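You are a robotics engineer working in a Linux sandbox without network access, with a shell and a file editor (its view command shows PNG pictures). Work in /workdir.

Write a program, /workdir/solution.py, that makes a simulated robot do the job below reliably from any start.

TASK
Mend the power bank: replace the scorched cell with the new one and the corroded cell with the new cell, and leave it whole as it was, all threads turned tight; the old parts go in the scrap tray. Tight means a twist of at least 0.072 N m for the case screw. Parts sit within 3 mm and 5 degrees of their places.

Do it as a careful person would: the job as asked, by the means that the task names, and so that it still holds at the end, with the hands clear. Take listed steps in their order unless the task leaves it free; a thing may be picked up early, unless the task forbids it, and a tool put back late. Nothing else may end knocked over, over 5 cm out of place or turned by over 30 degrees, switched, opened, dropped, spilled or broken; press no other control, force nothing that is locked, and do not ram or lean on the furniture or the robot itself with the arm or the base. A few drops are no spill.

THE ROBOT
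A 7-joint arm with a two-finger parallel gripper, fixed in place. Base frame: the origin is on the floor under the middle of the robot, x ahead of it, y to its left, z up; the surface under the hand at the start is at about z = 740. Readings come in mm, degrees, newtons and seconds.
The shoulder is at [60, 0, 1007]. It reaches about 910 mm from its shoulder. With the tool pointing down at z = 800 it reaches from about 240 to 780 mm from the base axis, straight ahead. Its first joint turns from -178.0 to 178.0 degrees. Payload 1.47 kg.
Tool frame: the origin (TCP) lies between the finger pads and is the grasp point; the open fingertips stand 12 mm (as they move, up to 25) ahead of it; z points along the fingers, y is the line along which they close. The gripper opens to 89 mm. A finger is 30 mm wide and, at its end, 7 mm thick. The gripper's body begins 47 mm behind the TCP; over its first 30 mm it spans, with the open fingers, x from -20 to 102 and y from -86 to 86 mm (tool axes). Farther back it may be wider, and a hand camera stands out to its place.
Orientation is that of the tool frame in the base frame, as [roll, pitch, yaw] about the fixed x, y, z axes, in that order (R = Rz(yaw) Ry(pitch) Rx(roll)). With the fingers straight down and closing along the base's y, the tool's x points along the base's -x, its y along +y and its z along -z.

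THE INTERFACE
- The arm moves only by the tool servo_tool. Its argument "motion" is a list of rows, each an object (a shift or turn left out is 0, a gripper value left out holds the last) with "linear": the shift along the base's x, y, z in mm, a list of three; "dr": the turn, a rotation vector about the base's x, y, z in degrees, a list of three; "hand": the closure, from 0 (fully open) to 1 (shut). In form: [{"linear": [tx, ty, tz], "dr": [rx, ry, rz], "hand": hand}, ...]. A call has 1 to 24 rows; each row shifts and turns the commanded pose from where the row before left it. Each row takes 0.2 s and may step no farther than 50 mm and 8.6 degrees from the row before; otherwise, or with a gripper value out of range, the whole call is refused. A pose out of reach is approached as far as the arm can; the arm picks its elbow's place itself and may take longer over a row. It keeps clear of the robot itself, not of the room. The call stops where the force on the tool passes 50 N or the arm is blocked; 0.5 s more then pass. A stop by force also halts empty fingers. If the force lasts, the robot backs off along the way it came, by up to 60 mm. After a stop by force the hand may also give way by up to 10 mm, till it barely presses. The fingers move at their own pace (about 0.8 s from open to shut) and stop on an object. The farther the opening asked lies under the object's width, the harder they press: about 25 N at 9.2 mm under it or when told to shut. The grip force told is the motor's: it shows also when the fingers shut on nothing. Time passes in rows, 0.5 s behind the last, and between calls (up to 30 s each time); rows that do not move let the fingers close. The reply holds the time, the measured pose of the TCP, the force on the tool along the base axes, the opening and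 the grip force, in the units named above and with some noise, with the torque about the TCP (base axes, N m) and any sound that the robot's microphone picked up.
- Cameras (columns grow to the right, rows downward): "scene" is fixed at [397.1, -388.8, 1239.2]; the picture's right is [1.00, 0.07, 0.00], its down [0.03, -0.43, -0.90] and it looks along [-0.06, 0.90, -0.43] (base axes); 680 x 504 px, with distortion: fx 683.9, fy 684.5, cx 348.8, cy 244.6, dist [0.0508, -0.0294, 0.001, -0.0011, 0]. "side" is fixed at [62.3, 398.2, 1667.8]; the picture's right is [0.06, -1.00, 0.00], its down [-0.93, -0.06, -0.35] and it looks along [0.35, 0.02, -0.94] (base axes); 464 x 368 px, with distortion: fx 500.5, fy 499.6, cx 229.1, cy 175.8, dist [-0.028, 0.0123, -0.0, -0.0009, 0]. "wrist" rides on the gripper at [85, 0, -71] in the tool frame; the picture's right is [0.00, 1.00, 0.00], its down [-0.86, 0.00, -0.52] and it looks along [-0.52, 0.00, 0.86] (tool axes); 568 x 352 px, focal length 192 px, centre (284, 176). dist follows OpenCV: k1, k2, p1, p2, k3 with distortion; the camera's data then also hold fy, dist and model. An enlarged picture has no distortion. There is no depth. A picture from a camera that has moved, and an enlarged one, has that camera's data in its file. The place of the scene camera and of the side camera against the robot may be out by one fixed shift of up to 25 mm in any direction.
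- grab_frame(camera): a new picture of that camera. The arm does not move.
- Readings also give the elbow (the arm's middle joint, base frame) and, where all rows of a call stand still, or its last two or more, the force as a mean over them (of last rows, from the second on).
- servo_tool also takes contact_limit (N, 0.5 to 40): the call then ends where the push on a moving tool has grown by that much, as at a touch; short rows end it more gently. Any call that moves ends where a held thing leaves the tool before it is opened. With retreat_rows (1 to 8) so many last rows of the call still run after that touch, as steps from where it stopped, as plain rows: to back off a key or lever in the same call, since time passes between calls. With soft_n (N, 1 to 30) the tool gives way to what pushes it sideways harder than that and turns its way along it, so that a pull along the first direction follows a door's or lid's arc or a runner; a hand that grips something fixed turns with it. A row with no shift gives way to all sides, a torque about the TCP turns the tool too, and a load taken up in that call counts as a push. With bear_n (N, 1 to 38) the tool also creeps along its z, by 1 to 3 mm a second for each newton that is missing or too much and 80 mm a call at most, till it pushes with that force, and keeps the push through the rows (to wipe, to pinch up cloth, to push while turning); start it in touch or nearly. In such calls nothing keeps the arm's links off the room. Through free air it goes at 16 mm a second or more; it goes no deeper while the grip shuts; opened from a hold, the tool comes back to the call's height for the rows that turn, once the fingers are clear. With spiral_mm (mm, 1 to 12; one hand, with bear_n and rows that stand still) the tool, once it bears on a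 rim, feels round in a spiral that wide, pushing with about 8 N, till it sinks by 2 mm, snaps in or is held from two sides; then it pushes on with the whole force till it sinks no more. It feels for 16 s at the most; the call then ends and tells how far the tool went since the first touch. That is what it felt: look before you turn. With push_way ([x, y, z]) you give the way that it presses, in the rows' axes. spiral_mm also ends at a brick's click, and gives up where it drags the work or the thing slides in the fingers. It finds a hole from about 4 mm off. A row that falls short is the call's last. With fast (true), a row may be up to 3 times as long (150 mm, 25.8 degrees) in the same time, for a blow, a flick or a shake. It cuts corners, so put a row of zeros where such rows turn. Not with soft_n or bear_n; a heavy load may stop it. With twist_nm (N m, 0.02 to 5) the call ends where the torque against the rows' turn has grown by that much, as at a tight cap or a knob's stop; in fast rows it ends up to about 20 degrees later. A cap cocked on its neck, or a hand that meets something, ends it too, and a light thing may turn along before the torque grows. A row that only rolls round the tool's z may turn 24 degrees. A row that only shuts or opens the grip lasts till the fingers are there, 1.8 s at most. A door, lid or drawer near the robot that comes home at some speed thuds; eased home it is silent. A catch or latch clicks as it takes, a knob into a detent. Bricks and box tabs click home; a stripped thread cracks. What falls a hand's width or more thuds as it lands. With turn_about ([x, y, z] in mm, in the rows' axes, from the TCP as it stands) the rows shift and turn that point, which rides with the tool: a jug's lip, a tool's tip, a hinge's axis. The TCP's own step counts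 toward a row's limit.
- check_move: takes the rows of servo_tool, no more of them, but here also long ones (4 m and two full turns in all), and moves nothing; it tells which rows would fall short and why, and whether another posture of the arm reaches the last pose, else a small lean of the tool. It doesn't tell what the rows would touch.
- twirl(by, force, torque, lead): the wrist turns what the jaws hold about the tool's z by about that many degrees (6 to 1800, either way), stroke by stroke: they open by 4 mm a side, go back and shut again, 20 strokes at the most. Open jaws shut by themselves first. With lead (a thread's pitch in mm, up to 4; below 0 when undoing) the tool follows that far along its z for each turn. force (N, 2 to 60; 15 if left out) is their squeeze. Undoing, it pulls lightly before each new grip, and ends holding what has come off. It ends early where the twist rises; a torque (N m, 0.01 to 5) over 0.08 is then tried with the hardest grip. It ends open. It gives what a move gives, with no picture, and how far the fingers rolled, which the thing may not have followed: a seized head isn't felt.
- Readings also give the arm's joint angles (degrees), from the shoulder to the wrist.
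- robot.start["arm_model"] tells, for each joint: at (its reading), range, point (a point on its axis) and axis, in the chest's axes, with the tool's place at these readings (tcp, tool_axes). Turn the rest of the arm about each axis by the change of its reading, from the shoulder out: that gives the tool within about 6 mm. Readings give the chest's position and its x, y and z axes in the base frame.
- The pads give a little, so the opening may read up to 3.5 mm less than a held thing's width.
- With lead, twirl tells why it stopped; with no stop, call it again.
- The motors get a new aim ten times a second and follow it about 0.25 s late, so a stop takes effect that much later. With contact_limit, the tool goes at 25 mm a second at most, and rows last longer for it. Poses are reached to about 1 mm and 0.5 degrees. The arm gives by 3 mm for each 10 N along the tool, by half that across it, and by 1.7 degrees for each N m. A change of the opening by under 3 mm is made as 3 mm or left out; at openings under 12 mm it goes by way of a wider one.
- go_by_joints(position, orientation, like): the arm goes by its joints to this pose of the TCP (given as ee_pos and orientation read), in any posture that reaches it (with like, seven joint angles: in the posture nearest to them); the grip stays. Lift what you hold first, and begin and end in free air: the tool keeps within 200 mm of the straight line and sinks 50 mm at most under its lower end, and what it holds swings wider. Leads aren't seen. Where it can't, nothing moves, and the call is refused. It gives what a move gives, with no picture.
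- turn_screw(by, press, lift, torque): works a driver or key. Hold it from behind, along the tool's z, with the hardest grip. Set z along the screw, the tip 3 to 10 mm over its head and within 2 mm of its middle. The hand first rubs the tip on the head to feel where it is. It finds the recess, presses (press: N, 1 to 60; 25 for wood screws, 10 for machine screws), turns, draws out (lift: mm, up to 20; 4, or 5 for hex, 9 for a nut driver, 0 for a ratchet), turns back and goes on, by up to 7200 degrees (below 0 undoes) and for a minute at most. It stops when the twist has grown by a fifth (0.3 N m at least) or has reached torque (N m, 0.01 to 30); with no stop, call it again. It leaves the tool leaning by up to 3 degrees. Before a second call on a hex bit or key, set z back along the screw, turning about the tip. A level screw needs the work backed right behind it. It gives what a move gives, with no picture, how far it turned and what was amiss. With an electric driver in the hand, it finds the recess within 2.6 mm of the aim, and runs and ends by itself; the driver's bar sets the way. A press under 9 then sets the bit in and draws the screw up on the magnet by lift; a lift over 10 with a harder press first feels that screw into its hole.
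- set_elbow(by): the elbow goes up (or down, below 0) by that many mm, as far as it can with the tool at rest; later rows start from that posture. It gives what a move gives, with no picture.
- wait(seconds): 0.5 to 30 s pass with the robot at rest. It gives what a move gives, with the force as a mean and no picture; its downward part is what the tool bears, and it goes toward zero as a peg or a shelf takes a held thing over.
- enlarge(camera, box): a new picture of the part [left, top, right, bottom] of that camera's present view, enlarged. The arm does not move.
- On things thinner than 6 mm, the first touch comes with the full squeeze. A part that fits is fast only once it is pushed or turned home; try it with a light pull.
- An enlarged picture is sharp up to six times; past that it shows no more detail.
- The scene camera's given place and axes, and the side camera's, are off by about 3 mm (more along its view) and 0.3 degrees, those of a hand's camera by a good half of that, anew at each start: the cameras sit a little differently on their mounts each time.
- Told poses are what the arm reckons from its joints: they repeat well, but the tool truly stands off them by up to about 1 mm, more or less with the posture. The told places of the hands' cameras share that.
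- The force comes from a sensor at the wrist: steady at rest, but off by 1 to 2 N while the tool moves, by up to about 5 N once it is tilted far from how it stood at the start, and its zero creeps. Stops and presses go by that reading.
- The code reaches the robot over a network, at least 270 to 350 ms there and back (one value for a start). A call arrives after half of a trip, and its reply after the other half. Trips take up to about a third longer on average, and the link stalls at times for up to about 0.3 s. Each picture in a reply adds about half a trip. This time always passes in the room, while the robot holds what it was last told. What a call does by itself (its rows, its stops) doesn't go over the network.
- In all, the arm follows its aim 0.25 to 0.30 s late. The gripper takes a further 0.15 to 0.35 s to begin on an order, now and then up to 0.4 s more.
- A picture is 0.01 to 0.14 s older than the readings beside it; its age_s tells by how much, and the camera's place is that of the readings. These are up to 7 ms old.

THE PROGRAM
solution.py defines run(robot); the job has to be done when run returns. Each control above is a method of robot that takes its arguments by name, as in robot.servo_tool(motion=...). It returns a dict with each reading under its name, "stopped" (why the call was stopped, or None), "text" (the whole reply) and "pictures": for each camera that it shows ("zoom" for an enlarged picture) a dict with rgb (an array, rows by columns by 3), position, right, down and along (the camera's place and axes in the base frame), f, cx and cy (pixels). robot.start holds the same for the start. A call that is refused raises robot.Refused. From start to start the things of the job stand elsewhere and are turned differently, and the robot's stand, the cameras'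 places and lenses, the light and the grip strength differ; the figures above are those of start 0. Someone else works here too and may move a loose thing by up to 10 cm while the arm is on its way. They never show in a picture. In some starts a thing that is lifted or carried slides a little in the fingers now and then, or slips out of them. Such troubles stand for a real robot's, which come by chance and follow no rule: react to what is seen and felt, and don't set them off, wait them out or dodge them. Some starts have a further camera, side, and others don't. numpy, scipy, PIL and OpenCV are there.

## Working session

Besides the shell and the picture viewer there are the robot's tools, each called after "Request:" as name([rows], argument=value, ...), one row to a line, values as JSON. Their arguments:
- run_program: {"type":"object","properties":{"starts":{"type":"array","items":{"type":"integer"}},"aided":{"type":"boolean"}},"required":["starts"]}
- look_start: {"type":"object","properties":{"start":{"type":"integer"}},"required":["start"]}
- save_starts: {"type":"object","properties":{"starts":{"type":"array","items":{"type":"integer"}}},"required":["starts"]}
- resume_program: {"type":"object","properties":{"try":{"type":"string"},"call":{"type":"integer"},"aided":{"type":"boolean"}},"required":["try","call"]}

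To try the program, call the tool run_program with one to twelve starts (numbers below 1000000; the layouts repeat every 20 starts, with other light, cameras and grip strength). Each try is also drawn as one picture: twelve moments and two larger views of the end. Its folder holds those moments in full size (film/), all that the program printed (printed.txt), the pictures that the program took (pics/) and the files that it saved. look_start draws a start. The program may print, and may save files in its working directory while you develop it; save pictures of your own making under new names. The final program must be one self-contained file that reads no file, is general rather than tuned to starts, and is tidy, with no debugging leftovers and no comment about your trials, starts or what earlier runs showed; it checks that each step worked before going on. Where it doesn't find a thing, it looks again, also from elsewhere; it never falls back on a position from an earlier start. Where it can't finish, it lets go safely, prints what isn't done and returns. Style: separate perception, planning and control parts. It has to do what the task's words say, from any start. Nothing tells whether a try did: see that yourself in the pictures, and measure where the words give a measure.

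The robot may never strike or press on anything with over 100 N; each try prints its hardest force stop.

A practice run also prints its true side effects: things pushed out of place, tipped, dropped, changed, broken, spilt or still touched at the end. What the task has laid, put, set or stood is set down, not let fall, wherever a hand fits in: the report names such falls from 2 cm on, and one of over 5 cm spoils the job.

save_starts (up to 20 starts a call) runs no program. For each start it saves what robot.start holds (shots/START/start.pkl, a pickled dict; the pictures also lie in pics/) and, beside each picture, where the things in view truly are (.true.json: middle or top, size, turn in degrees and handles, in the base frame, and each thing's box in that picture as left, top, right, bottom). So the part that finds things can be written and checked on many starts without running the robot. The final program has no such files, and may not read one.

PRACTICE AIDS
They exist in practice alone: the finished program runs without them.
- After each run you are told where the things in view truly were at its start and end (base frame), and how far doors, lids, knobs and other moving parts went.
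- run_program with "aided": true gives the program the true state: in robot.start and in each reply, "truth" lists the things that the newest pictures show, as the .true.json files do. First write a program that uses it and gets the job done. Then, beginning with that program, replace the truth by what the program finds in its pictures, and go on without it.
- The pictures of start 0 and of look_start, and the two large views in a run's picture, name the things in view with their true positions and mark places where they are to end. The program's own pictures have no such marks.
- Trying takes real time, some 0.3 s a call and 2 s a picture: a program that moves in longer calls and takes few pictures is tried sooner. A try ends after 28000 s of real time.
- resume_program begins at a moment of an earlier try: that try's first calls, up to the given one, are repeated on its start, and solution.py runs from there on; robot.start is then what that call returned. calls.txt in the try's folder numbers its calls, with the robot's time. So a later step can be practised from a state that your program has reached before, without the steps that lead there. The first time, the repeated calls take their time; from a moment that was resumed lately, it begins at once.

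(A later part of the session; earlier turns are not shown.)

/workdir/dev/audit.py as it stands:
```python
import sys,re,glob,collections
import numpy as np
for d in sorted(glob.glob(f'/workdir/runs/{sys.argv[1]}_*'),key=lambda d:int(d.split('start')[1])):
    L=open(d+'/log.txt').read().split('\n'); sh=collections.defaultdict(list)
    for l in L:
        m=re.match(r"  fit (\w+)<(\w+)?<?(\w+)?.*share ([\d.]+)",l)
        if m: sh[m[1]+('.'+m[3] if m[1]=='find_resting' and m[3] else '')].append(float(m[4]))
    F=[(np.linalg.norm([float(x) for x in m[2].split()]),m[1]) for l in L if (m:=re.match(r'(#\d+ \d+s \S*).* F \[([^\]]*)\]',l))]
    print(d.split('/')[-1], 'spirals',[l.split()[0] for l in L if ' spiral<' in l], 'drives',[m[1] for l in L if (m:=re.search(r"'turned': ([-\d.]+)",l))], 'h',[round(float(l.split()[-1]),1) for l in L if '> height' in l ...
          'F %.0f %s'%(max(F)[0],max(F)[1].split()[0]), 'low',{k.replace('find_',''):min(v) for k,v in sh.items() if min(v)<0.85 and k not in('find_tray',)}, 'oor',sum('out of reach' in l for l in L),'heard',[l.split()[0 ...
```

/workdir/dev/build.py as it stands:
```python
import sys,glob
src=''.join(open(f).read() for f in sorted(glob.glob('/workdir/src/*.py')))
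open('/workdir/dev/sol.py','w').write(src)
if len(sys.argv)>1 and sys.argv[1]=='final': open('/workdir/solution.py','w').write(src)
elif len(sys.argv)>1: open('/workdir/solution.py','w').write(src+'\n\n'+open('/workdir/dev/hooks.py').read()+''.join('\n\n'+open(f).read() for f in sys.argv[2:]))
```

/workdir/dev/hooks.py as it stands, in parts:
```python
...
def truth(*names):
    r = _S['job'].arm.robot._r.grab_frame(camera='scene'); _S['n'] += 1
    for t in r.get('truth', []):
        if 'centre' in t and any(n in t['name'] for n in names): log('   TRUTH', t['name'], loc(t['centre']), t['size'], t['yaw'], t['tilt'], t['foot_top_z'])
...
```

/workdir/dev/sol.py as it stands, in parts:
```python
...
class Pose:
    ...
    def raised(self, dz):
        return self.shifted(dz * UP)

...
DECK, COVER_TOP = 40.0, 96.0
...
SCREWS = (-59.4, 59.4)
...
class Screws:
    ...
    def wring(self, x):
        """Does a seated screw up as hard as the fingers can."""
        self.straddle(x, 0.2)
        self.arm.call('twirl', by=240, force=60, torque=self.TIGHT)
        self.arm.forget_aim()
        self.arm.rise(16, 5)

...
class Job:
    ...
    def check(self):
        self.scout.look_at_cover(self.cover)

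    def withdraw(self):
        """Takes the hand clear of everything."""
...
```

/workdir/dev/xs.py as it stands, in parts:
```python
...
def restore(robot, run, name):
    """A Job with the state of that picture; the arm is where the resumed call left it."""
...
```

```bash
cd /workdir && sed -n 290,560p src/f_skills.py; cat src/g_job.py; cat dev/hooks.py; cat dev/x9.py; cat dev/xs.py
```

```text
        part.pose, part.rested, self.held = place, place, None
        self.arm.move(drawn_in(self.over_part(part, self.arm.aim)), step=8)

    def put(self, part, place, slack=2.5):
        self.lower(part, place, slack, self.check_grip)
        self.release(part, place)
        if not self.scout.sight(part):
            raise Setback('it did not stay where it was put')

    def set_down(self, part, place):
        """Puts the held part on the table."""
        self.carry(part, place.raised(15))
        self.check_grip(part)
        self.lower(part, place, 5, self.check_grip)
        self.release(part, place)

    def let_go(self, part):
        """Frees the hand. What it still holds is set down first; the screwdriver at a slant, so that it lies down."""
        arm = self.arm
        with suppress(Setback):
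            for place in table_places(self.bench, part, (60, 30), count=1) if arm.holding else ():
                slanted = Pose.down(place.p, place.yaw).nudged((0, 0, 0), (0, 55, 0))
                pose = (slanted if isinstance(part, Driver) else arm.tool) * self.held
                self.carry(part, pose.shifted(place.p - 100 * UP - pose((0, 0, part.height / 2))))
        with suppress(Setback):
            if arm.holding:
                arm.feel(arm.tool.p[2] - TABLE, 1.2)
        if self.held:
            part.pose, self.held = arm.tool * self.held, None
        if self.hold:
            arm.open(max(arm.gap, self.hold.opening))
        arm.rise(max(10, CLEAR + 25 - arm.tool.p[2]))

    def park(self, part):
        """Sets the cover or the board aside on the table."""
        def step():
            if self.bench.on_table(part.pose):
                return
            places = table_places(self.bench, part, part.half, 270 if isinstance(part, Cover) else 170)
            self.set_down(part, self.pick(part, places, holds(part)))
            if not self.scout.sight(part):
                raise Setback('it did not stay where it was put')

        self.persist(part, step)

    def scrap(self, cell, others):
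        """Puts a cell in the tray, and follows the tray if it has moved meanwhile."""
        def step():
            if bench.in_tray(cell):
                return
            scout.look_at_tray(others)
            place = self.pick(cell, tray_places(bench, cell), any_holds(cell))
            for _ in range(3):
                tray = bench.tray
                self.carry(cell, place.raised(TRAY_TOP + 6))
                if not scout.glance_at_tray(others):
                    self.arm.rise(90, 15)
                    if not scout.glance_at_tray(others):
                        raise Setback('the tray is gone')
                if bench.tray is tray:
                    break
                place = free_pose(cell, self.hold, tray_places(bench, cell), Terrain(bench, cell))
                if place is None:
                    raise Setback('this grip does not reach into the tray')
            self.put(cell, place, 20)

        bench, scout = self.bench, self.scout
        self.persist(cell, step)

    def mount(self, part, x, z):
        """Puts a part in its place in the case, given in the case's frame. The grip is checked in front of it."""
        def step():
            if part.sits_at(self.bench.case.nudged((x, 0, z))):
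                return
            self.scout.look_at_case()
            place = self.pick(part, [self.bench.case.nudged((x, 0, z))], holds(part))
            self.carry(part, place.shifted(self.bench.case.R @ (0, -58, 50 - z)))
            self.check_grip(part)
            self.put(part, place)

        self.persist(part, step)


# ======================================================================================================================
# Control: the screws
# ======================================================================================================================

class Screws:
    """Turns the two screws of the cover: with the fingers while they run freely, with the screwdriver where not."""

    STROKE, TIGHT = 240.0, 0.2

    def __init__(self, carrier, cover, driver):
        self.carrier, self.scout, self.arm, self.bench = carrier, carrier.scout, carrier.arm, carrier.bench
        self.cover, self.driver = cover, driver

    def above(self, x, z):
        """The tool over a screw with its wrist in the middle of its range and its fingertips z over the cover."""
        goal = over(self.bench.case, x, 0, COVER_TOP + z)
        return goal.nudged((0, 0, 0), (0, 0, -wrist_after(self.arm.wrist, self.arm.aim, goal)))

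    def height(self, x):
        """How far a screw stands out of its seat, by touch."""
        seated = self.above(x, HEAD_HEIGHT + finger_tip(0))
        self.arm.go(seated.raised(THREAD + 7), 0, COVER_TOP + TABLE + 12)
        self.arm.feel(THREAD + 9)
        height = self.arm.tool.p[2] - seated.p[2]
        self.arm.rise(10)
        return height

    def straddle(self, x, level):
        """Takes the open fingers round a screw's head, with their tips this far over the cover. Returns that pose."""
        arm, goal = self.arm, self.above(x, finger_tip(HEAD_WIDTH) + level)
        arm.go(goal.raised(16 - level), 16, COVER_TOP + TABLE + 12)
        arm.move(goal.raised(2), step=4, contact_limit=4)
        arm.move(goal)
        arm.settle(goal)
        return goal

    def twiddle(self, x, way, height, strokes):
        """Turns a screw that stands out by height with the fingers: way 1 undoes it, -1 does it up."""
        arm, lead = self.arm, way * PITCH * self.STROKE / 360
        levels = np.clip(height - 1.8 + lead * np.arange(strokes), 0.4, 3.0)
        floor = self.straddle(x, levels[0]).p[2] - levels[0]
        for k, level in enumerate(levels):
            arm.roll(-way * self.STROKE / (1 if k else 2), floor + level - arm.aim.p[2])
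            before = arm.force
            arm.shut(HEAD_WIDTH)
            arm.roll(way * self.STROKE, 0.6 * lead)
            push = (arm.force - before) * [1, 1, 0]
            arm.open(15)
            if length(push) > 1.5:
                arm.move(arm.aim.shifted(min(0.15, 0.7 / length(push)) * push))
        arm.rise(16, 5)

    def by_hand(self, x, way, height):
        """Turns a screw till it is free or seated. Returns how far it still has to go."""
        end = THREAD if way > 0 else 0.0
        for _ in range(3):
            before, strokes = height, abs(end - height) / PITCH * 360 / self.STROKE
            try:
                self.twiddle(x, way, height, max(1, int(strokes + 1.8 if way > 0 else strokes)))
            except Setback as setback:
                print(f'A screw: {setback}.')
                self.arm.open(16)
                self.arm.rise(20, 5)
                self.scout.look_at_cover(self.cover)
                before = -way * THREAD + end
            height = self.height(x)
            if way * (end - height) < 0.7 or way * (height - before) < 0.7:
                break
        return way * (end - height)

    def wring(self, x):
        """Does a seated screw up as hard as the fingers can."""
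        self.straddle(x, 0.2)
        self.arm.call('twirl', by=240, force=60, torque=self.TIGHT)
        self.arm.forget_aim()
        self.arm.rise(16, 5)

    def undo(self):
        for x in SCREWS:
            left = self.by_hand(x, 1, 0.0)
            if left > 1.5:
                self.with_driver([x], -1)
                left = self.by_hand(x, 1, THREAD - left)
            if left > 1.5:
                raise Trouble('a screw does not come undone')

    def do_up(self):
        self.scout.look_at_cover(self.cover)
        for x in SCREWS:
            self.by_hand(x, -1, THREAD)
        left = list(SCREWS)
        try:
            self.with_driver(left, 1)
        except Trouble as trouble:
            print(f'Not done: putting the screwdriver back, as {trouble}.')
        for x in left:
            self.wring(x)
        if left:
            raise Trouble('a screw is only as tight as the fingers could turn it')

    def upright(self, x, z):
        """The screwdriver's pose with its tip z over the cover, and the hand camera looking along the cover."""
        return self.bench.case.nudged((x, 0, COVER_TOP + z), (0, 0, 180))

    def measure_tip(self, driver):
        """Finds the held screwdriver's tip: how far out by a touch on the cover, and where across in a picture."""
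        arm, carrier, pads = self.arm, self.carrier, np.array([0, 0, 12.0])
        for x in (0, -8, 8):
            carrier.carry(driver, self.upright(x, 10), 28)
            if not arm.feel(45, 1.0):
                raise Setback('its tip is not to be felt')
            reach = (arm.tool.inv() * self.bench.case)((x, 0, COVER_TOP))[2]
            arm.rise(3)
            tip = find_tip(self.scout.eyes.close(arm.tool((0, 0, reach)), 18), reach)
            if tip is not None:
                lean = np.degrees(np.cross(carrier.held.R[:, 2], unit(pads - tip)))
                carrier.held = Pose(tip, turn(lean) @ carrier.held.R)
                return
        raise Setback('its tip is not to be seen')

    def drive(self, x, way):
        """Tightens a screw (way 1) or breaks it loose (way -1) with the held screwdriver. Returns whether it did."""
        arm, carrier = self.arm, self.carrier
        for k in range(6):
            if k:
                self.measure_tip(self.driver)
            start = self.upright(x, HEAD_HEIGHT + 7)
            carrier.carry(self.driver, start)
            goal = start * carrier.held.inv()
            arm.move(goal, step=5)
            arm.settle(goal, 0.4)
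            arm.call('turn_screw', by=720 if way > 0 else -150, press=10, lift=4, torque=self.TIGHT * (1.5 - way / 2))
            arm.forget_aim()
            tip = self.upright(x, HEAD_HEIGHT - RECESS).inv()((arm.tool * carrier.held).p)
            tight = 'twist' in arm.stopped and tip[2] < 1.6 and length(tip[:2]) < 4
            arm.rise(15, 3)
            if tight or way < 0:
                return True
        return False

    def with_driver(self, left, way):
        """Fetches the screwdriver, drives the screws that are left, strikes them off and puts it back."""
        carrier, driver = self.carrier, self.driver
        hole = self.bench.holder.nudged((*DRIVER_HOLE, HOLDER_FLOOR), (0, 0, 100))

        def put_back(place, check):
            carrier.lower(driver, place, 5, check)
            carrier.release(driver, place)
            if not self.scout.look_at_driver(driver):
                raise Setback('it did not stay in its hole')

        def step():
            if length(driver.pose.p - hole.p) > 15:
                place = carrier.pick(driver, [hole], any_holds(driver))
                carrier.carry(driver, place.raised(HOLDER_TOP + 10))
                carrier.check_grip(driver)
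                put_back(place, carrier.check_grip)
            if not left:
                return
            self.scout.look_at_cover(self.cover)
            if not self.scout.look_at_driver(driver):
                raise Setback('it is not in its hole')
            carrier.pick(driver, [self.upright(0, 10)], holds(driver))
            home = Pose.level(hole.p, driver.pose.yaw)
            self.measure_tip(driver)
            for x in list(left):
                if self.drive(x, way):
                    left.remove(x)
            self.measure_tip(driver)
            put_back(home, self.measure_tip)

        carrier.persist(driver, step)


# ======================================================================================================================
# The job
# ======================================================================================================================

class Job:
    def __init__(self, robot):
        self.arm = Arm(robot)
        self.steps = [('finding the things', self.prepare),
                      ('opening the case', self.open_case),
                      ('replacing the scorched cell', lambda: self.replace('scorched')),
                      ('replacing the corroded cell', lambda: self.replace('corroded')),
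                      ('closing the case', self.close_case),
                      ('tightening the screws', lambda: self.screws.do_up()),
                      ('the last check', self.check)]
        self.scout = self.bench = self.carrier = self.screws = self.cover = self.board = None
        self.kinds, self.cells, self.spares, self.scrapped = [], [], [], []

    def prepare(self):
        self.scout = scout = Scout(self.arm)
        self.bench = bench = scout.bench
        self.carrier = Carrier(scout)
        scout.survey()
        scout.calibrate()
        scout.look_at_holder()
        self.cover = bench.add(Cover('cover', bench.case.raised(DECK)))
        self.board = bench.add(Board('board', bench.case.raised(POST_TOP)))
        self.cells = [bench.add(Cell('cell', bench.socket(x))) for x in SOCKETS]
        self.spares = [bench.add(Cell('new cell', bench.holder.nudged((*hole, HOLDER_FLOOR)))) for hole in CELL_HOLES]
        driver = bench.add(Driver('screwdriver', bench.holder.nudged((*DRIVER_HOLE, HOLDER_FLOOR), (0, 0, 90))))
        self.screws = Screws(self.carrier, self.cover, driver)

    def open_case(self):
        self.screws.undo()
        try:
            self.carrier.park(self.cover)
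        except Stuck:
            self.scout.look_at_cover(self.cover)
            for x in SCREWS:
                self.screws.by_hand(x, 1, THREAD - 2)
            self.carrier.park(self.cover)
        self.carrier.park(self.board)
        self.scout.look_at_case()
        self.kinds = self.scout.look_at_cells(lambda kinds: kinds.count('scorched') == kinds.count('corroded') == 1)

    def replace(self, kind):
        k = self.kinds.index(kind)
        old, new = self.cells[k], self.spares.pop(0)
        old.name, old.colour, old.pose = f'{kind} cell', 'dull', self.bench.socket(SOCKETS[k])
        try:
            self.carrier.scrap(old, self.scrapped)
        except Trouble as trouble:
            print(f'Not done: putting the {old.name} in the tray, as {trouble}.')
            self.scout.look_at_cells(lambda kinds: kinds[k] is None)
        self.scrapped.append(old)
        self.carrier.mount(new, SOCKETS[k], SOCKET_FLOOR)

    def close_case(self):
        self.scout.look_at_cells(lambda kinds: all(kind == 'good' for kind in kinds))
        self.carrier.mount(self.board, 0, POST_TOP)
        self.carrier.mount(self.cover, 0, DECK)

    def check(self):
        self.scout.look_at_cover(self.cover)

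    def withdraw(self):
        """Takes the hand clear of everything."""
        arm = self.arm
        with suppress(Setback):
            if arm.holding:
                arm.feel(arm.tool.p[2] - TABLE, 1.2)
        with suppress(Setback):
            arm.open(min(WIDEST, arm.gap + 12))
            arm.rise(max(10, TABLE + 230 - arm.tool.p[2]), 12)

    def mend(self):
        try:
            while self.steps:
                self.steps[0][1]()
                self.steps.pop(0)
        except (Trouble, Setback, self.arm.robot.Refused) as trouble:
            print(f'Stopped: {trouble}. Not done: {", ".join(name for name, _ in self.steps)}.')
        self.withdraw()


def run(robot):
    Job(robot).mend()
import sys as _sys, pickle as _pickle, time as _time, os as _os, traceback as _tb, builtins as _bi
np.set_printoptions(suppress=True, precision=2, linewidth=220)
_LOG = open('log.txt', 'a'); _S = {'n': 0, 'pic': 0, 'job': None, 't': 0}
def log(*a): _bi.print(*a, file=_LOG, flush=True)
def print(*a): log('!!!', *a); _bi.print(f"#{_S['n']}", *a)
def _frame():
    return _S['bench'].fixture if 'bench' in _S else Pose()
def loc(p):
    if isinstance(p, Pose):
        q = _frame().inv() * p; up = q.R[:, 2] * np.sign(q.R[2, 2])
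        return f"{np.round(q.p, 2)} y{q.yaw:.1f} t{np.round(np.degrees(np.arcsin(np.clip(up[:2], -1, 1))), 1)}"
    return np.round(_frame().inv()(p), 2)
def _who(skip=2):
    f = _sys._getframe(skip); names = []
    while f and len(names) < 12:
        if not f.f_code.co_name.startswith(('_', '<')): names.append(f.f_code.co_name)
        f = f.f_back
    names = [n for n in names if n not in ('call', 'follow', 'run', 'fit_pose', 'mend', 'travel', 'move', 'view', 'close', 'wide', 'step', 'persist')]
    return '<'.join(names[:3])
class _Robot:
    def __init__(s, r): s._r = r; s.start = r.start; s.Refused = r.Refused
    def __getattr__(s, name):
        def _call(**k):
            r = getattr(s._r, name)(**k); _S['n'] += 1
            known = {'stopped','text','t','ee_pos','orientation','contact_force','ft_torque','finger_gap','grip_force','joint angles','elbow',"joints allow a turn about the tool's z of",'chest position','chest axes','truth','pictures', 'mean force'}
            if 'ee_pos' in r and name not in ('grab_frame', 'enlarge'):
                tool = Pose(r['ee_pos'], Rotation.from_euler('xyz', r['orientation'], degrees=True).as_matrix()); _S['t'] = r['t']
                log(f"#{_S['n']} {r['t']:.0f}s {_who()}", loc(tool), 'F', np.round(_frame().R.T @ r['contact_force'], 1), 'T', np.round(_frame().R.T @ r['ft_torque'], 3).tolist(), 'g', r['finger_gap'], r['grip_force'], 'q7', round(r['joint angles'][6]), 'q', [round(r['joint angles'][k]) for k in (0, 2, 4)],
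                    ('STOP ' + r['stopped'][:100]) if r['stopped'] else '', {a: b for a, b in r.items() if a not in known and not a.startswith('stopped')} or '')
                if name == 'turn_screw': log('   text:', r['text'].split('ee_pos')[0][:300].replace('\n', ' | '), '...', r['text'][-200:].replace('\n', ' | '))
            elif name == 'check_move': log(f"#{_S['n']} check", r['text'][:200].replace('\n', ' '))
            _S['reply'] = r
            return r
        return _call
def _raw(o):
    if isinstance(o, Pose): return ('Pose', o.p, o.R)
    if isinstance(o, Box): return ('Box', _raw(o.pose), o.low, o.high)
    if isinstance(o, (Part, Bench)): return (type(o).__name__, {k: _raw(v) for k, v in o.__dict__.items() if k != 'table' or _S.get('table')})
    if isinstance(o, list): return [_raw(q) for q in o]
    return o
_view_init = View.__init__
def _vi(self, picture, camera, white=None, boxes=(), tool=None):
    _view_init(self, picture, camera, white, boxes, tool); _S['pic'] += 1; self.name = f"v{_S['pic']:03d}"
    j = _S['job']; c = j and j.carrier; e = j and j.scout and j.scout.eyes
    if 'bench' in _S and _S['bench'].table and not _os.path.exists('table.pkl'): _pickle.dump(_S['bench'].table, open('table.pkl', 'wb'))
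    _pickle.dump(dict(picture=dict(picture), camera=_raw(camera), white=white, boxes=_raw(list(boxes)), tool=_raw(tool), bench=_raw(_S.get('bench')), held=_raw(c and c.held), who=_who(), n=_S['n'],
                      eyes=e and (e.errors, e.mount, e.white), kinds=j and j.kinds), open(self.name + '.pkl', 'wb'))
    log(f"  #{_S['n']} pic", self.name, _who(), 'f', round(self.f))
View.__init__ = _vi
_fit0 = fit
def fit(place, sigma, reaches):
    x, share = _fit0(place, sigma, reaches); ims = {}
    if _who().startswith(('find_held', 'find_fallen')): _S.setdefault('shares', []).append(round(share, 2)); return x, share
    for view, camera, pose, outline, boxes in place(x):
        im = ims.setdefault(view.name, np.clip(view.rgb * 150, 0, 255).astype(np.uint8)[:, :, ::-1].copy())
        P = pose(outline.points)
        for p in view.project(P[view.shows(P, boxes)], camera): cv2.circle(im, tuple(np.round(p * 16).astype(int)), 8, (0, 0, 255), -1, cv2.LINE_AA, 4)
    for n, im in ims.items(): cv2.imwrite(f"{n}_{_who().split('<')[0]}.jpg", im)
    log('  fit', _who(), list(ims), 'x', x, 'share %.2f' % share)
    return x, share
_search0 = search
def search(views, *a, **k):
    r = _search0(views, *a, **k); log('  search', _who(), views[0].name, [(round(s, 2), loc(p)) for s, p in r]); return r
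_job_init, _bench_init = Job.__init__, Bench.__init__
def _ji(self, robot): _S['job'] = self; _job_init(self, robot)
def _bi_(self, f): _S['bench'] = self; _bench_init(self, f)
Job.__init__, Bench.__init__ = _ji, _bi_
def truth(*names):
    r = _S['job'].arm.robot._r.grab_frame(camera='scene'); _S['n'] += 1
    for t in r.get('truth', []):
        if 'centre' in t and any(n in t['name'] for n in names): log('   TRUTH', t['name'], loc(t['centre']), t['size'], t['yaw'], t['tilt'], t['foot_top_z'])
_run0 = run
def run(robot):
    try: _run0(_Robot(robot))
    except Exception: log(_tb.format_exc()); _bi.print(_tb.format_exc()[-600:])
    log('END', _S['t'])
    if 'bench' in _S:
        for p in _S['bench'].parts: log('   part', p.name, np.round(p.middle, 1), loc(p.pose))
def _spy(name):
    f = globals()[name]
    def _g(*a, **k):
        r = f(*a, **k); show = lambda r: loc(r) if isinstance(r, Pose) else ('hold', np.round(r.tool.p, 1), round(r.tool.tilt)) if isinstance(r, Hold) else [show(q) for q in r] if isinstance(r, (list, tuple)) else r
        log('  >', name, show(r)); return r
    globals()[name] = _g
for _n in ('cell_kinds', 'find_cap', 'find_tip', 'choose_hold', 'find_resting', 'find_tray', 'find_case'): _spy(_n)
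def _draw(view, part, pose, tag):
    im = np.clip(view.rgb * 150, 0, 255).astype(np.uint8)[:, :, ::-1].copy()
    if pose:
        P = pose(part.outline(pose.inv()(view.camera.p)).points)
        for p in view.project(P[view.shows(P)]): cv2.circle(im, tuple(np.round(p * 16).astype(int)), 8, (0, 0, 255), -1, cv2.LINE_AA, 4)
    cv2.imwrite(f"{view.name}_{tag}.jpg", im)
_held0, _fallen0 = find_held, find_fallen
def find_held(view, part, held, boxes):
    _S['shares'] = []; r = _held0(view, part, held, boxes); _draw(view, part, r and view.tool * r, 'held')
    log('  > held', r and (loc(view.tool * r), 'moved %.1f' % np.abs(part.skin(r) - part.skin(held)).max()), sorted(_S['shares'])[-3:]); return r
def find_fallen(views, part, near, bench):
    _S['shares'] = []; r = _fallen0(views, part, near, bench)
    for v in views: _draw(v, part, r, 'fallen')
    log('  > fallen', r and (loc(r), np.round(r((0, 0, part.height / 2))).tolist(), np.round(_frame().R.T @ r.R[:, 2], 2).tolist()), _S['shares']); return r
def _spyspots(cls):
    f = cls.spots
    def _g(part, *a):
        r = f(part, *a); log('  > spots', [(round(s, 2), np.round(loc(p((0, 0, part.height / 2)))).tolist()) for s, p in r[:3]]); return r
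    cls.spots = _g
_spyspots(Part); _spyspots(Cover)
def _spym(cls, name):
    f = getattr(cls, name)
    def _g(self, *a, **k):
        r = f(self, *a, **k); log('  >', name, r); return r
    setattr(cls, name, _g)
_spym(Screws, 'height')
_carry0 = Carrier.carry
_D = {'rng': None, 'done': set(), 'plan': {}}
_KINDS = ('Cell', 'Board', 'Driver', 'Cover')
def _carry(self, part, place, margin=12.0):
    arm = self.arm
    if _D['rng'] is None: _D['rng'] = np.random.default_rng(int(arm.robot.start['pictures']['wrist']['rgb'].sum()))
    rng = _D['rng']
    points = np.vstack([part.skin(self.held, 4), hand_points(arm.gap)])
    poses = low_route(Terrain(self.bench, part), points, arm.aim, place * self.held.inv(), arm.wrist, margin)
    p = {'Cell': 0.15, 'Board': 0.3, 'Driver': 0.4, 'Cover': 0.0}[type(part).__name__]
    if type(part).__name__ in _KINDS and id(part) not in _D['done'] and len(poses) > 9 and rng.random() < p:
        _D['done'].add(id(part)); k = int(rng.integers(1, len(poses) - 2))
        arm.travel(poses[:k]); arm.holding = None; arm.follow(poses[k:k + 3], arm.gap + 7)
        log('DROP', part.name, k, len(poses), loc(poses[k] * self.held))
        raise Setback('injected drop')
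    arm.travel(poses)
Carrier.carry = _carry

_mount0 = Carrier.mount
def _mount(self, part, x, z):
    rng = _D['rng']
    if not isinstance(part, Cell) and rng.random() < 0.5:
        d = turn([0, 0, rng.uniform(0, 360)]) @ (rng.uniform(15, 100), 0, 0)
        for _ in range(50):
            if min(b.distance(part.skin(part.pose.shifted(d), 10)).min() for b in self.bench.boxes(part)) > 25: break
            d = turn([0, 0, rng.uniform(0, 360)]) @ (rng.uniform(15, 100), 0, 0)
        part.pose = part.rested = part.pose.shifted(d).nudged((0, 0, 0), (0, 0, rng.uniform(-10, 10))); log('DROP fake move', part.name, d)
    _mount0(self, part, x, z)
Carrier.mount = _mount
def _cook(o):
    if isinstance(o, list): return [_cook(q) for q in o]
    if isinstance(o, tuple) and o and isinstance(o[0], str):
        if o[0] == 'Pose': return Pose(o[1], o[2])
        if o[0] == 'Box': return Box(_cook(o[1]), o[2], o[3])
        c = globals()[o[0]]; x = c.__new__(c); x.__dict__.update({k: _cook(v) for k, v in o[1].items()})
        if o[0] != 'Bench':
            x.__dict__.setdefault('rested', x.pose); x.__dict__.setdefault('hunted', None)
            if x.__dict__.get('colour') in ('brown', 'teal'): x.colour = 'dull'
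        return x
    return o
def scene(job, p, zoom=6, cam='scene'):
    robot = job.arm.robot
    pic = robot.grab_frame(camera=cam)['pictures'][cam]; v = _S.get(cam) or View(pic, told_camera(pic)); _S[cam] = v
    c = v.project(np.array(p)); h = v.size / 2 / zoom; c = np.clip(c, h, v.size - h)
    pic = robot.enlarge(camera=cam, box=[*(c - h).tolist(), *(c + h).tolist()])['pictures']['zoom']; z = View(pic, told_camera(pic))
    cv2.imwrite(z.name + '_scene.jpg', z.raw[:, :, ::-1].astype('uint8'))
def restore(robot, run, name):
    """A Job with the state of that picture; the arm is where the resumed call left it."""
    robot.start = dict(robot.start, **robot._r.wait(seconds=0.5)); job = Job(robot)
    robot.start['pictures'] = {'scene': 0, 'wrist': 0}
    d = _pickle.load(open(f'/workdir/runs/{run}/v{name:03d}.pkl', 'rb'))
    b = job.bench = _S['bench'] = _cook(d['bench']); b.table = _pickle.load(open(f'/workdir/runs/{run}/table.pkl', 'rb'))
    s = job.scout = Scout.__new__(Scout); s.arm, s.eyes, s.bench = job.arm, Eyes(job.arm), b
    s.eyes.errors, s.eyes.mount, s.eyes.white = d['eyes']
    job.carrier = Carrier(s); job.carrier.held = _cook(d['held']); job.kinds = d['kinds']
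    job.cover, job.board = b.parts[:2]; job.cells = b.parts[2:7]; job.spares = b.parts[7:9]; job.driver = b.parts[9]
    job.screws = Screws(job.carrier, job.cover, job.driver)
    if job.carrier.held: job.arm.holding = job.arm.gap
    return job
def _which(robot, table):
    """The entry of table whose key (x, y) is the tool's place."""
    p = np.array(robot._r.wait(seconds=0.5)['ee_pos'])
    return table[min(table, key=lambda k: length(p[:2] - k))]
def go_on(job, stage):
    """Continues the job from within a stage."""
    c, kinds = job.carrier, job.kinds
    def scrap(kind):
        old = job.cells[kinds.index(kind)]; old.colour = 'dull'; c.scrap(old, job.scrapped); job.scrapped.append(old)
    def mount(kind): c.mount(job.spares.pop(0), SOCKETS[kinds.index(kind)], SOCKET_FLOOR)
    steps = [('undo', job.screws.undo), ('parkcover', lambda: c.park(job.cover)), ('parkboard', lambda: c.park(job.board)),
             ('scrap1', lambda: scrap('scorched')), ('mount1', lambda: mount('scorched')),
             ('scrap2', lambda: (setattr(job.cells[kinds.index('corroded')], 'name', 'corroded cell'), scrap('corroded'))), ('mount2', lambda: mount('corroded')),
             ('cells', lambda: job.scout.look_at_cells(lambda kinds: all(kind == 'good' for kind in kinds))),
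             ('board', lambda: c.mount(job.board, 0, POST_TOP)), ('cover', lambda: c.mount(job.cover, 0, DECK)),
             ('doup', lambda: [job.screws.by_hand(x, -1, THREAD) for x in SCREWS]), ('drive', lambda: job.screws.with_driver(list(SCREWS), 1)), ('check', job.check)]
    names = [n for n, _ in steps]; first, _, last = stage.partition('-'); k = names.index(first)
    if k > 3: job.scrapped.append(job.cells[kinds.index('scorched')])
    if k > 4: job.spares.pop(0)
    if k > 5: job.scrapped.append(job.cells[kinds.index('corroded')])
    job.steps = steps[k:names.index(last or first) + 1]
    job.mend()
```

```bash
cd /workdir && cat dev/x10.py; cat > dev/x11.py <<'EOF'
def _run0(robot):
    job = restore(robot, '043_start99', 63)
    job.cover.pose = job.bench.case.raised(DECK)
    truth('screw')
    for x in SCREWS:
        job.screws.wring(x)
        truth('screw')
    job.check()
    job.withdraw()
EOF
python3 dev/build.py dev dev/xs.py dev/x11.py; awk 'length>120{print FILENAME": "FNR": "length}' src/*.py
```

```text
def _run0(robot):
    job = restore(robot, '043_start99', 63); arm, s, c = job.arm, job.screws, job.carrier
    truth('case screw')
    for x, level in ((SCREWS[1], 0.4), (SCREWS[0], 0.4)):
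        goal = s.above(x, finger_tip(HEAD_WIDTH))
        arm.go(goal.raised(16), 16, COVER_TOP + TABLE + 12)
        arm.move(goal.raised(2.4), step=4, contact_limit=4); arm.move(goal.raised(level)); arm.settle(goal.raised(level))
        arm.roll(100); arm.rest()
        arm.shut(HEAD_WIDTH); arm.rest()
        for k in range(14):
            arm.call('servo_tool', motion=[{'dr': [0, 0, -5 if k < 10 else -20]}, {}, {}])
            truth('case screw')
        arm.rest(); arm.rest()
        arm.open(15); arm.rest(); arm.forget_aim()
        arm.rise(16, 5)
src/c_finders.py: 376: 121
```

Request:
resume_program(try="043_start99", call=429, aided=true)

```text
start 99: the program ran to its end; ended at 1077 s after 25 calls; force stops 0; side effects: none; picture: runs/049_start99/film.png
truly, at the start (base frame, mm): lower case middle [414.0, 258.0, 789.0], turned -45.0 degrees; circuit board middle [414.0, 258.0, 824.0], turned -45.0 degrees; top cover middle [414.0, 258.0, 808.0], turned -45.0 degrees; cell middle [549.0, 83.0, 776.0], turned -45.0 degrees; cell middle [592.0, 40.0, 776.0], turned -45.0 degrees; case screw middle [372.0, 300.0, 833.0], turned -45.0 degrees; case screw middle [456.0, 216.0, 833.0], turned -45.0 degrees; scrap tray top [249.0, 417.0, 742.0], turned -65.0 degrees; stubby screwdriver middle [613.0, 108.0, 792.0], turned -3.0 degrees
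truly, at the end (base frame, mm): lower case middle [414.0, 258.0, 789.0], turned -45.0 degrees; circuit board middle [414.0, 257.0, 824.0], turned -45.0 degrees; top cover middle [415.0, 257.0, 808.0], turned -45.0 degrees; case screw middle [372.0, 300.0, 833.0], turned 177.0 degrees; case screw middle [456.0, 215.0, 833.0], turned -180.0 degrees; scorched cell middle [238.0, 436.0, 774.0], turned -45.0 degrees; corroded cell middle [257.0, 397.0, 774.0], turned -45.0 degrees; scrap tray top [249.0, 417.0, 742.0], turned -65.0 degrees; stubby screwdriver middle [613.0, 108.0, 792.0], turned -3.0 degrees; scrap tray middle [249.0, 417.0, 755.0], turned -65.0 degrees; leaflet middle [649.0, 459.0, 873.0], turned -64.0 degrees
```

```bash
cd /workdir && cut -c1-260 runs/049_start99/log.txt | head -60
```

```text
   TRUTH case screw [-59.87  -0.36  92.9 ] [9.0, 9.0, 14.0] -168.0 0 [826.0, 840.0]
   TRUTH case screw [58.93 -0.55 92.9 ] [9.0, 9.0, 14.0] -157.0 0 [826.0, 840.0]
   TRUTH stubby screwdriver [247.07  34.51  51.9 ] [95.0, 36.0, 33.0] -3.0 88 [743.0, 841.0]
#2 1001s go<straddle<wring [-60.29  -0.64 137.7 ] y89.6 t[0.  0.1] F [0.  1.4 0.7] T [-0.177, 0.007, -0.03] g 16.1 0.0 q7 -1 q [24, 20, 0]  
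#3 1003s straddle<wring [-60.22  -0.01 123.5 ] y89.5 t[0.  0.2] F [-0.1  1.3  0.9] T [-0.163, 0.007, -0.04] g 16.1 0.1 q7 0 q [24, 20, -1]  
#4 1004s straddle<wring [-60.36   0.14 121.7 ] y89.5 t[0.  0.2] F [0.  1.1 0.7] T [-0.141, 0.014, -0.03] g 16.1 0.1 q7 0 q [24, 20, -1]  
#5 1006s settle<straddle<wring [-60.22   0.14 121.2 ] y90.0 t[-0.   0.1] F [-0.4  1.6  1.1] T [-0.12, -0.035, -0.02] g 16.1 0.0 q7 0 q [24, 20, -1]  
#6 1008s settle<straddle<wring [-59.59  -0.78 121.3 ] y90.0 t[-0.   0.1] F [-0.1  1.1  0.7] T [-0.134, -0.007, -0.04] g 16.1 0.0 q7 0 q [24, 20, -1]  
#7 1010s settle<straddle<wring [-60.08  -0.29 121.1 ] y89.5 t[0.  0.1] F [-0.3  1.   0.6] T [-0.12, -0.021, -0.03] g 16.1 0.0 q7 0 q [24, 20, -1]  
#8 1031s wring [-59.16  -0.22 121.  ] y29.8 t[ 0.4 -0.2] F [0.1 1.1 0.9] T [-0.141, 0.029, -0.03] g 14.8 0.1 q7 59 q [24, 19, 0]  {'fingers rolled': 240.0, 'strokes': 3}
#9 1033s rise<wring [-59.09  -0.15 137.5 ] y29.8 t[ 0.4 -0.2] F [0.1 1.1 0.7] T [-0.12, 0.036, -0.04] g 14.8 0.1 q7 58 q [24, 19, 1]  
   TRUTH case screw [-59.16   0.35  92.9 ] [9.0, 9.0, 14.0] 177.0 0 [826.0, 840.0]
   TRUTH case screw [60.34 -0.55 92.9 ] [9.0, 9.0, 14.0] -157.0 0 [826.0, 840.0]
   TRUTH stubby screwdriver [247.07  34.51  51.9 ] [95.0, 36.0, 33.0] -3.0 88 [743.0, 841.0]
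#11 1036s go<straddle<wring [ 58.43  -0.19 137.1 ] y72.6 t[0.  0.1] F [-0.1  1.1  0.6] T [-0.12, 0.007, -0.04] g 14.8 0.0 q7 2 q [16, 12, -1]  
#12 1038s straddle<wring [ 58.71  -0.76 123.  ] y73.1 t[-0.5 -0.2] F [-0.1  0.9  0.8] T [-0.106, 0.007, -0.04] g 14.8 0.1 q7 2 q [16, 12, -2]  
#13 1040s straddle<wring [ 59.21  -0.41 121.2 ] y72.6 t[ 0. -0.] F [0.  0.8 0.7] T [-0.085, 0.014, -0.03] g 14.8 0.1 q7 2 q [16, 12, -2]  
#14 1041s settle<straddle<wring [ 58.29  -0.76 121.6 ] y73.2 t[-0.1  0. ] F [0.4 1.1 0.6] T [-0.127, 0.085, -0.03] g 14.8 0.2 q7 2 q [16, 12, -2]  
#15 1043s settle<straddle<wring [ 59.07  -0.55 121.7 ] y73.1 t[-0.1  0. ] F [-0.1  0.8  0.6] T [-0.099, 0.0, -0.04] g 14.8 0.0 q7 2 q [16, 12, -2]  
#16 1045s settle<straddle<wring [ 58.86  -0.62 121.8 ] y73.2 t[-0.1  0. ] F [0.2 0.9 1. ] T [-0.092, 0.05, -0.04] g 14.8 0.0 q7 2 q [16, 12, -2]  
#17 1065s wring [ 59.    -0.05 121.4 ] y13.1 t[-0.2 -0. ] F [0.1 1.1 0.7] T [-0.134, 0.036, -0.04] g 15.6 0.0 q7 62 q [19, 10, -2]  {'fingers rolled': 240.0, 'strokes': 3}
#18 1067s rise<wring [ 59.    -0.62 137.8 ] y13.1 t[-0.2 -0.1] F [-0.1  1.   0.4] T [-0.099, 0.0, -0.05] g 15.6 0.0 q7 61 q [18, 10, -1]  
   TRUTH case screw [-59.16   0.35  92.9 ] [9.0, 9.0, 14.0] 177.0 0 [826.0, 840.0]
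   TRUTH case screw [60.34 -0.55 92.9 ] [9.0, 9.0, 14.0] -180.0 0 [826.0, 840.0]
   TRUTH stubby screwdriver [247.07  34.51  51.9 ] [95.0, 36.0, 33.0] -3.0 88 [743.0, 841.0]
#20 1068s go<look_at_cover<check [ 58.93  -0.12 144.2 ] y13.1 t[-0.2 -0.1] F [0.1 1.2 0.8] T [-0.127, 0.028, -0.04] g 15.6 0.1 q7 61 q [18, 10, -1]  
#21 1072s go<look_at_cover<check [ -0.41 -50.38 159.7 ] y89.7 t[0.4 0.2] F [0.1 1.  0.6] T [-0.106, 0.036, -0.04] g 15.6 0.2 q7 -12 q [24, 11, 3]  
  #22 pic v001 sight<look_at_cover<check f 446
  fit find_resting<sight<look_at_cover ['v001'] x [ 1.47 -0.57 -0.    0.   -0.   -0.05] share 0.99
  > find_resting [ 0.83  0.13 40.  ] y-0.1 t[-0. -0.]
#23 1074s open<withdraw [ -0.41 -50.38 159.7 ] y89.6 t[0.4 0.2] F [0.  1.  0.5] T [-0.113, 0.014, -0.04] g 27.6 0.2 q7 -12 q [24, 11, 3]  
#24 1076s rise<withdraw [ -0.41 -50.8  230.  ] y89.6 t[0.4 0.2] F [-0.1  1.2  0.8] T [-0.127, 0.014, -0.04] g 27.6 0.2 q7 -13 q [24, 10, 4]  
END 1076.3
   part cover [414.3 257.5 808.1] [ 0.83  0.13 40.  ] y-0.1 t[-0. -0.]
   part board [413.5 257.9 823.6] [-0.08 -0.18 76.01] y0.3 t[-0. -0.]
   part cell [383.6 288.  782.6] [-42.44   0.04  10.  ] y-0.0 t[0. 0.]
   part scorched cell [237.8 436.2 774.6] [-250.4     2.08    2.  ] y-0.0 t[ 0. -0.]
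   part cell [413.6 258.  782.6] [-0.04  0.03 10.  ] y-0.0 t[0. 0.]
   part corroded cell [256.6 397.7 774.6] [-209.85  -11.91    2.  ] y-0.0 t[ 0. -0.]
   part cell [443.7 228.1 782.6] [42.36  0.02 10.  ] y-0.0 t[0. 0.]
   part new cell [398.6 272.9 782.6] [-21.21  -0.02  10.01] y0.2 t[-0. -0.]
   part new cell [427.8 243.4 782.6] [20.31 -0.36 10.01] y0.2 t[-0. -0.]
   part screwdriver [610.1 100.8 792.1] [250.1   27.33   3.99] y89.9 t[0. 0.]
```

```bash
cd /workdir && python3 dev/audit.py 048 | cut -c1-220 | head -60; cat dev/lg.sh
```

```text
048_start104 spirals [] drives ['5.0', '5.0'] h [4.7, 4.9, 0.2, -0.1] F 5 #50 low {} oor 0 heard [] 
048_start105 spirals ['#197'] drives ['19.0', '19.0'] h [4.8, 4.9, 0.2, 0.2] F 10 #197 low {'case': 0.74} oor 0 heard [] 
048_start106 spirals [] drives ['20.0', '20.0'] h [4.8, 4.8, 0.2, 0.2] F 4 #76 low {'case': 0.72} oor 0 heard [] 
048_start107 spirals [] drives ['3.0', '99.0'] h [4.8, 4.7, -0.0, 0.1] F 2 #386 low {} oor 0 heard [] 
048_start108 spirals [] drives ['18.0', '19.0'] h [4.9, 4.6, -0.0, -0.4] F 3 #338 low {'case': 0.82} oor 0 heard [] 
048_start109 spirals [] drives ['19.0', '19.0'] h [4.5, 4.6, -0.2, -0.2] F 3 #347 low {'case': 0.76} oor 0 heard [] 
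048_start110 spirals [] drives ['19.0', '20.0'] h [4.7, 4.7, -0.0, 0.1] F 3 #46 low {'case': 0.77} oor 0 heard [] 
048_start111 spirals [] drives ['4.0', '19.0'] h [4.9, 4.7, 0.1, 0.0] F 3 #280 low {'case': 0.73} oor 0 heard [] 
048_start112 spirals [] drives ['5.0', '4.0'] h [4.7, 4.9, -0.1, 0.0] F 2 #93 low {'case': 0.82} oor 0 heard [] 
048_start113 spirals [] drives ['18.0', '4.0'] h [5.1, 4.9, 0.1, 0.3] F 3 #47 low {'case': 0.64} oor 0 heard [] 
048_start114 spirals [] drives ['19.0', '19.0'] h [4.6, 4.9, -0.1, -0.0] F 3 #339 low {'case': 0.7} oor 0 heard [] 
048_start115 spirals ['#240', '#266'] drives ['18.0', '20.0'] h [4.6, 4.5, -0.1, -0.2] F 9 #240 low {} oor 0 heard [] 
#!/bin/bash
# lg.sh RUN FROM TO [width]: log lines between two call numbers, shortened
awk -v a=$2 -v b=$3 '{ if (match($0,/#[0-9]+/)) n=substr($0,RSTART+1,RLENGTH-1)+0; if (n>=a && n<=b) print }' /workdir/runs/$1/log.txt | sed -E 's/: the force on the tool changed.*//; s/STOP stopped in row/STOP/; s/\{.mean force.: (\[[^]]*\])\}/M\1/; s/ T \[[^,]*, [^,]*, ([^]]*)\]/ Tz \1/; s/ +/ /g; s/\[ /[/g; s/ \]/]/g; s/ f [0-9]+ \[568 352\]//; s/view<//; s/ q7 -?[0-9]+( q \[[^]]*\])?//' | cut -c1-${4:-170}
```

```bash
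cd /workdir && for s in 105 115; do echo == $s; grep -n "lower<put<mount\|held\|spiral\|find_case" runs/048_start$s/log.txt | sed 's/ T \[[^]]*\]//; s/ q7.*\] / /' | cut -c1-200; done
```

```text
== 105
152:  > held ('[-271.96  -86.88   14.89] y-0.2 t[-0.2  0. ]', 'moved 0.9') [0.97, 0.97, 0.97]
175:  > held ('[ 172.04 -123.     16.06] y-0.1 t[ 0.5 -0. ]', 'moved 1.4') [0.93, 0.93, 1.0]
187:  fit find_case<look_at_case<open_case ['v017'] x [ 0.07 -0.39  0.    0.    0.    0.09] share 0.74
188:  > find_case [ 0.18 -0.32  0.  ] y0.1 t[0. 0.]
226:  fit find_case<look_at_case<mount ['v023'] x [0.28 0.03 0.   0.   0.   0.16] share 0.85
227:  > find_case [ 0.46 -0.3   0.  ] y0.2 t[0. 0.]
240:  > held ('[-20.63 -58.08  49.72] y0.1 t[0.3 0. ]', 'moved 0.5') [0.98, 0.98, 0.98]
246:  > held ('[-20.33   0.5   44.74] y0.1 t[-0.  -0.2]', 'moved 0.7') [0.97, 0.97, 0.97]
250:#197 462s spiral<lower<put [-22.3    2.33  77.8 ] y-178.7 t[-0.   1.5] F [-1.5 -5.9  7.4] g 15.8 27.8  {'the tool went since the first touch': [0.8, 2.8, -0.2]}
291:  fit find_case<look_at_case<mount ['v032'] x [-0.6   0.6   0.   -0.   -0.   -0.12] share 0.80
292:  > find_case [-0.14  0.3   0.01] y0.1 t[0. 0.]
305:  > held ('[ 20.49 -58.27  49.62] y0.0 t[0.9 0.2]', 'moved 0.5') [0.99, 0.99, 1.0]
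321:  fit find_case<look_at_case<mount ['v037'] x [-0.14  0.03  0.    0.   -0.   -0.24] share 0.77
322:  > find_case [-0.29  0.32  0.01] y-0.1 t[0. 0.]
335:  > held ('[ -0.77 -56.98  49.55] y0.2 t[ 0.5 -0.1]', 'moved 0.6') [0.93, 0.93, 1.0]
348:  fit find_case<look_at_case<mount ['v041'] x [0.05 0.04 0.   0.   0.   0.08] share 0.82
349:  > find_case [-0.24  0.36  0.01] y-0.1 t[0. 0.]
362:  > held ('[  0.06 -57.6   49.65] y-0.1 t[-0.2  0.4]', 'moved 1.0') [0.96, 0.96, 0.97]
== 115
153:  > held ('[-272.54  -23.64   15.36] y-0.1 t[-0.5  0.1]', 'moved 0.8') [0.95, 0.95, 0.96]
176:  > held ('[-172.93 -114.26   16.03] y0.2 t[0.2 0.1]', 'moved 0.9') [0.93, 0.93, 1.0]
188:  fit find_case<look_at_case<open_case ['v017'] x [-0.03 -0.3   0.    0.    0.    0.3 ] share 0.98
189:  > find_case [ 0.05 -0.42  0.  ] y0.3 t[0. 0.]
239:  fit find_case<look_at_case<mount ['v025'] x [ 0.15 -0.23  0.    0.    0.   -0.26] share 0.94
240:  > find_case [ 0.2  -0.65  0.01] y0.0 t[0. 0.]
253:  > held ('[-20.44 -59.22  49.31] y0.1 t[0.2 0.1]', 'moved 0.6') [0.89, 0.96, 0.96]
298:  fit find_case<look_at_case<mount ['v033'] x [-0.07 -0.02  0.   -0.   -0.   -0.18] share 0.94
299:  > find_case [ 0.13 -0.67  0.01] y-0.1 t[0. 0.]
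312:  > held ('[ 21.61 -58.47  49.6 ] y-0.3 t[ 0.4 -0.2]', 'moved 0.5') [0.96, 0.99, 1.0]
318:  > held ('[20.58 -0.48 45.28] y-0.3 t[-0.2  0.1]', 'moved 0.9') [0.92, 0.94, 0.95]
322:#240 563s spiral<lower<put [20.18  1.41 77.9 ] y-179.3 t[-0.5  0.9] F [-1.  -7.   6.3] g 16.1 27.3  {'the tool went since the first touch': [2.2, 0.7, -0.1]}
334:  fit find_case<look_at_case<mount ['v039'] x [-0.06  0.91  0.   -0.    0.    0.13] share 0.90
335:  > find_case [0.08 0.24 0.01] y-0.0 t[0. 0.]
348:  > held ('[ -0.59 -58.04  50.57] y0.1 t[0.2 0.3]', 'moved 1.0') [0.93, 0.93, 1.0]
354:  > held ('[-0.75  0.43 98.73] y0.2 t[ 0.  -0.2]', 'moved 1.1') [0.95, 0.95, 1.0]
358:#266 621s spiral<lower<put [ -1.33   0.56 104.7 ] y-180.0 t[-3.3 -0. ] F [-0.  -0.1  0.2] g 14.1 27.9 STOP stopped in row 3: it sank and bears again, or is held from two sides; the commanded pose 
367:  fit find_case<look_at_case<mount ['v044'] x [-0.26  0.1   0.    0.   -0.   -0.01] share 0.97
368:  > find_case [-0.18  0.34  0.02] y-0.0 t[0. 0.]
382:  > held ('[ -0.33 -57.82  50.12] y-0.3 t[-0.5 -0.1]', 'moved 0.8') [0.91, 0.91, 0.91]
```

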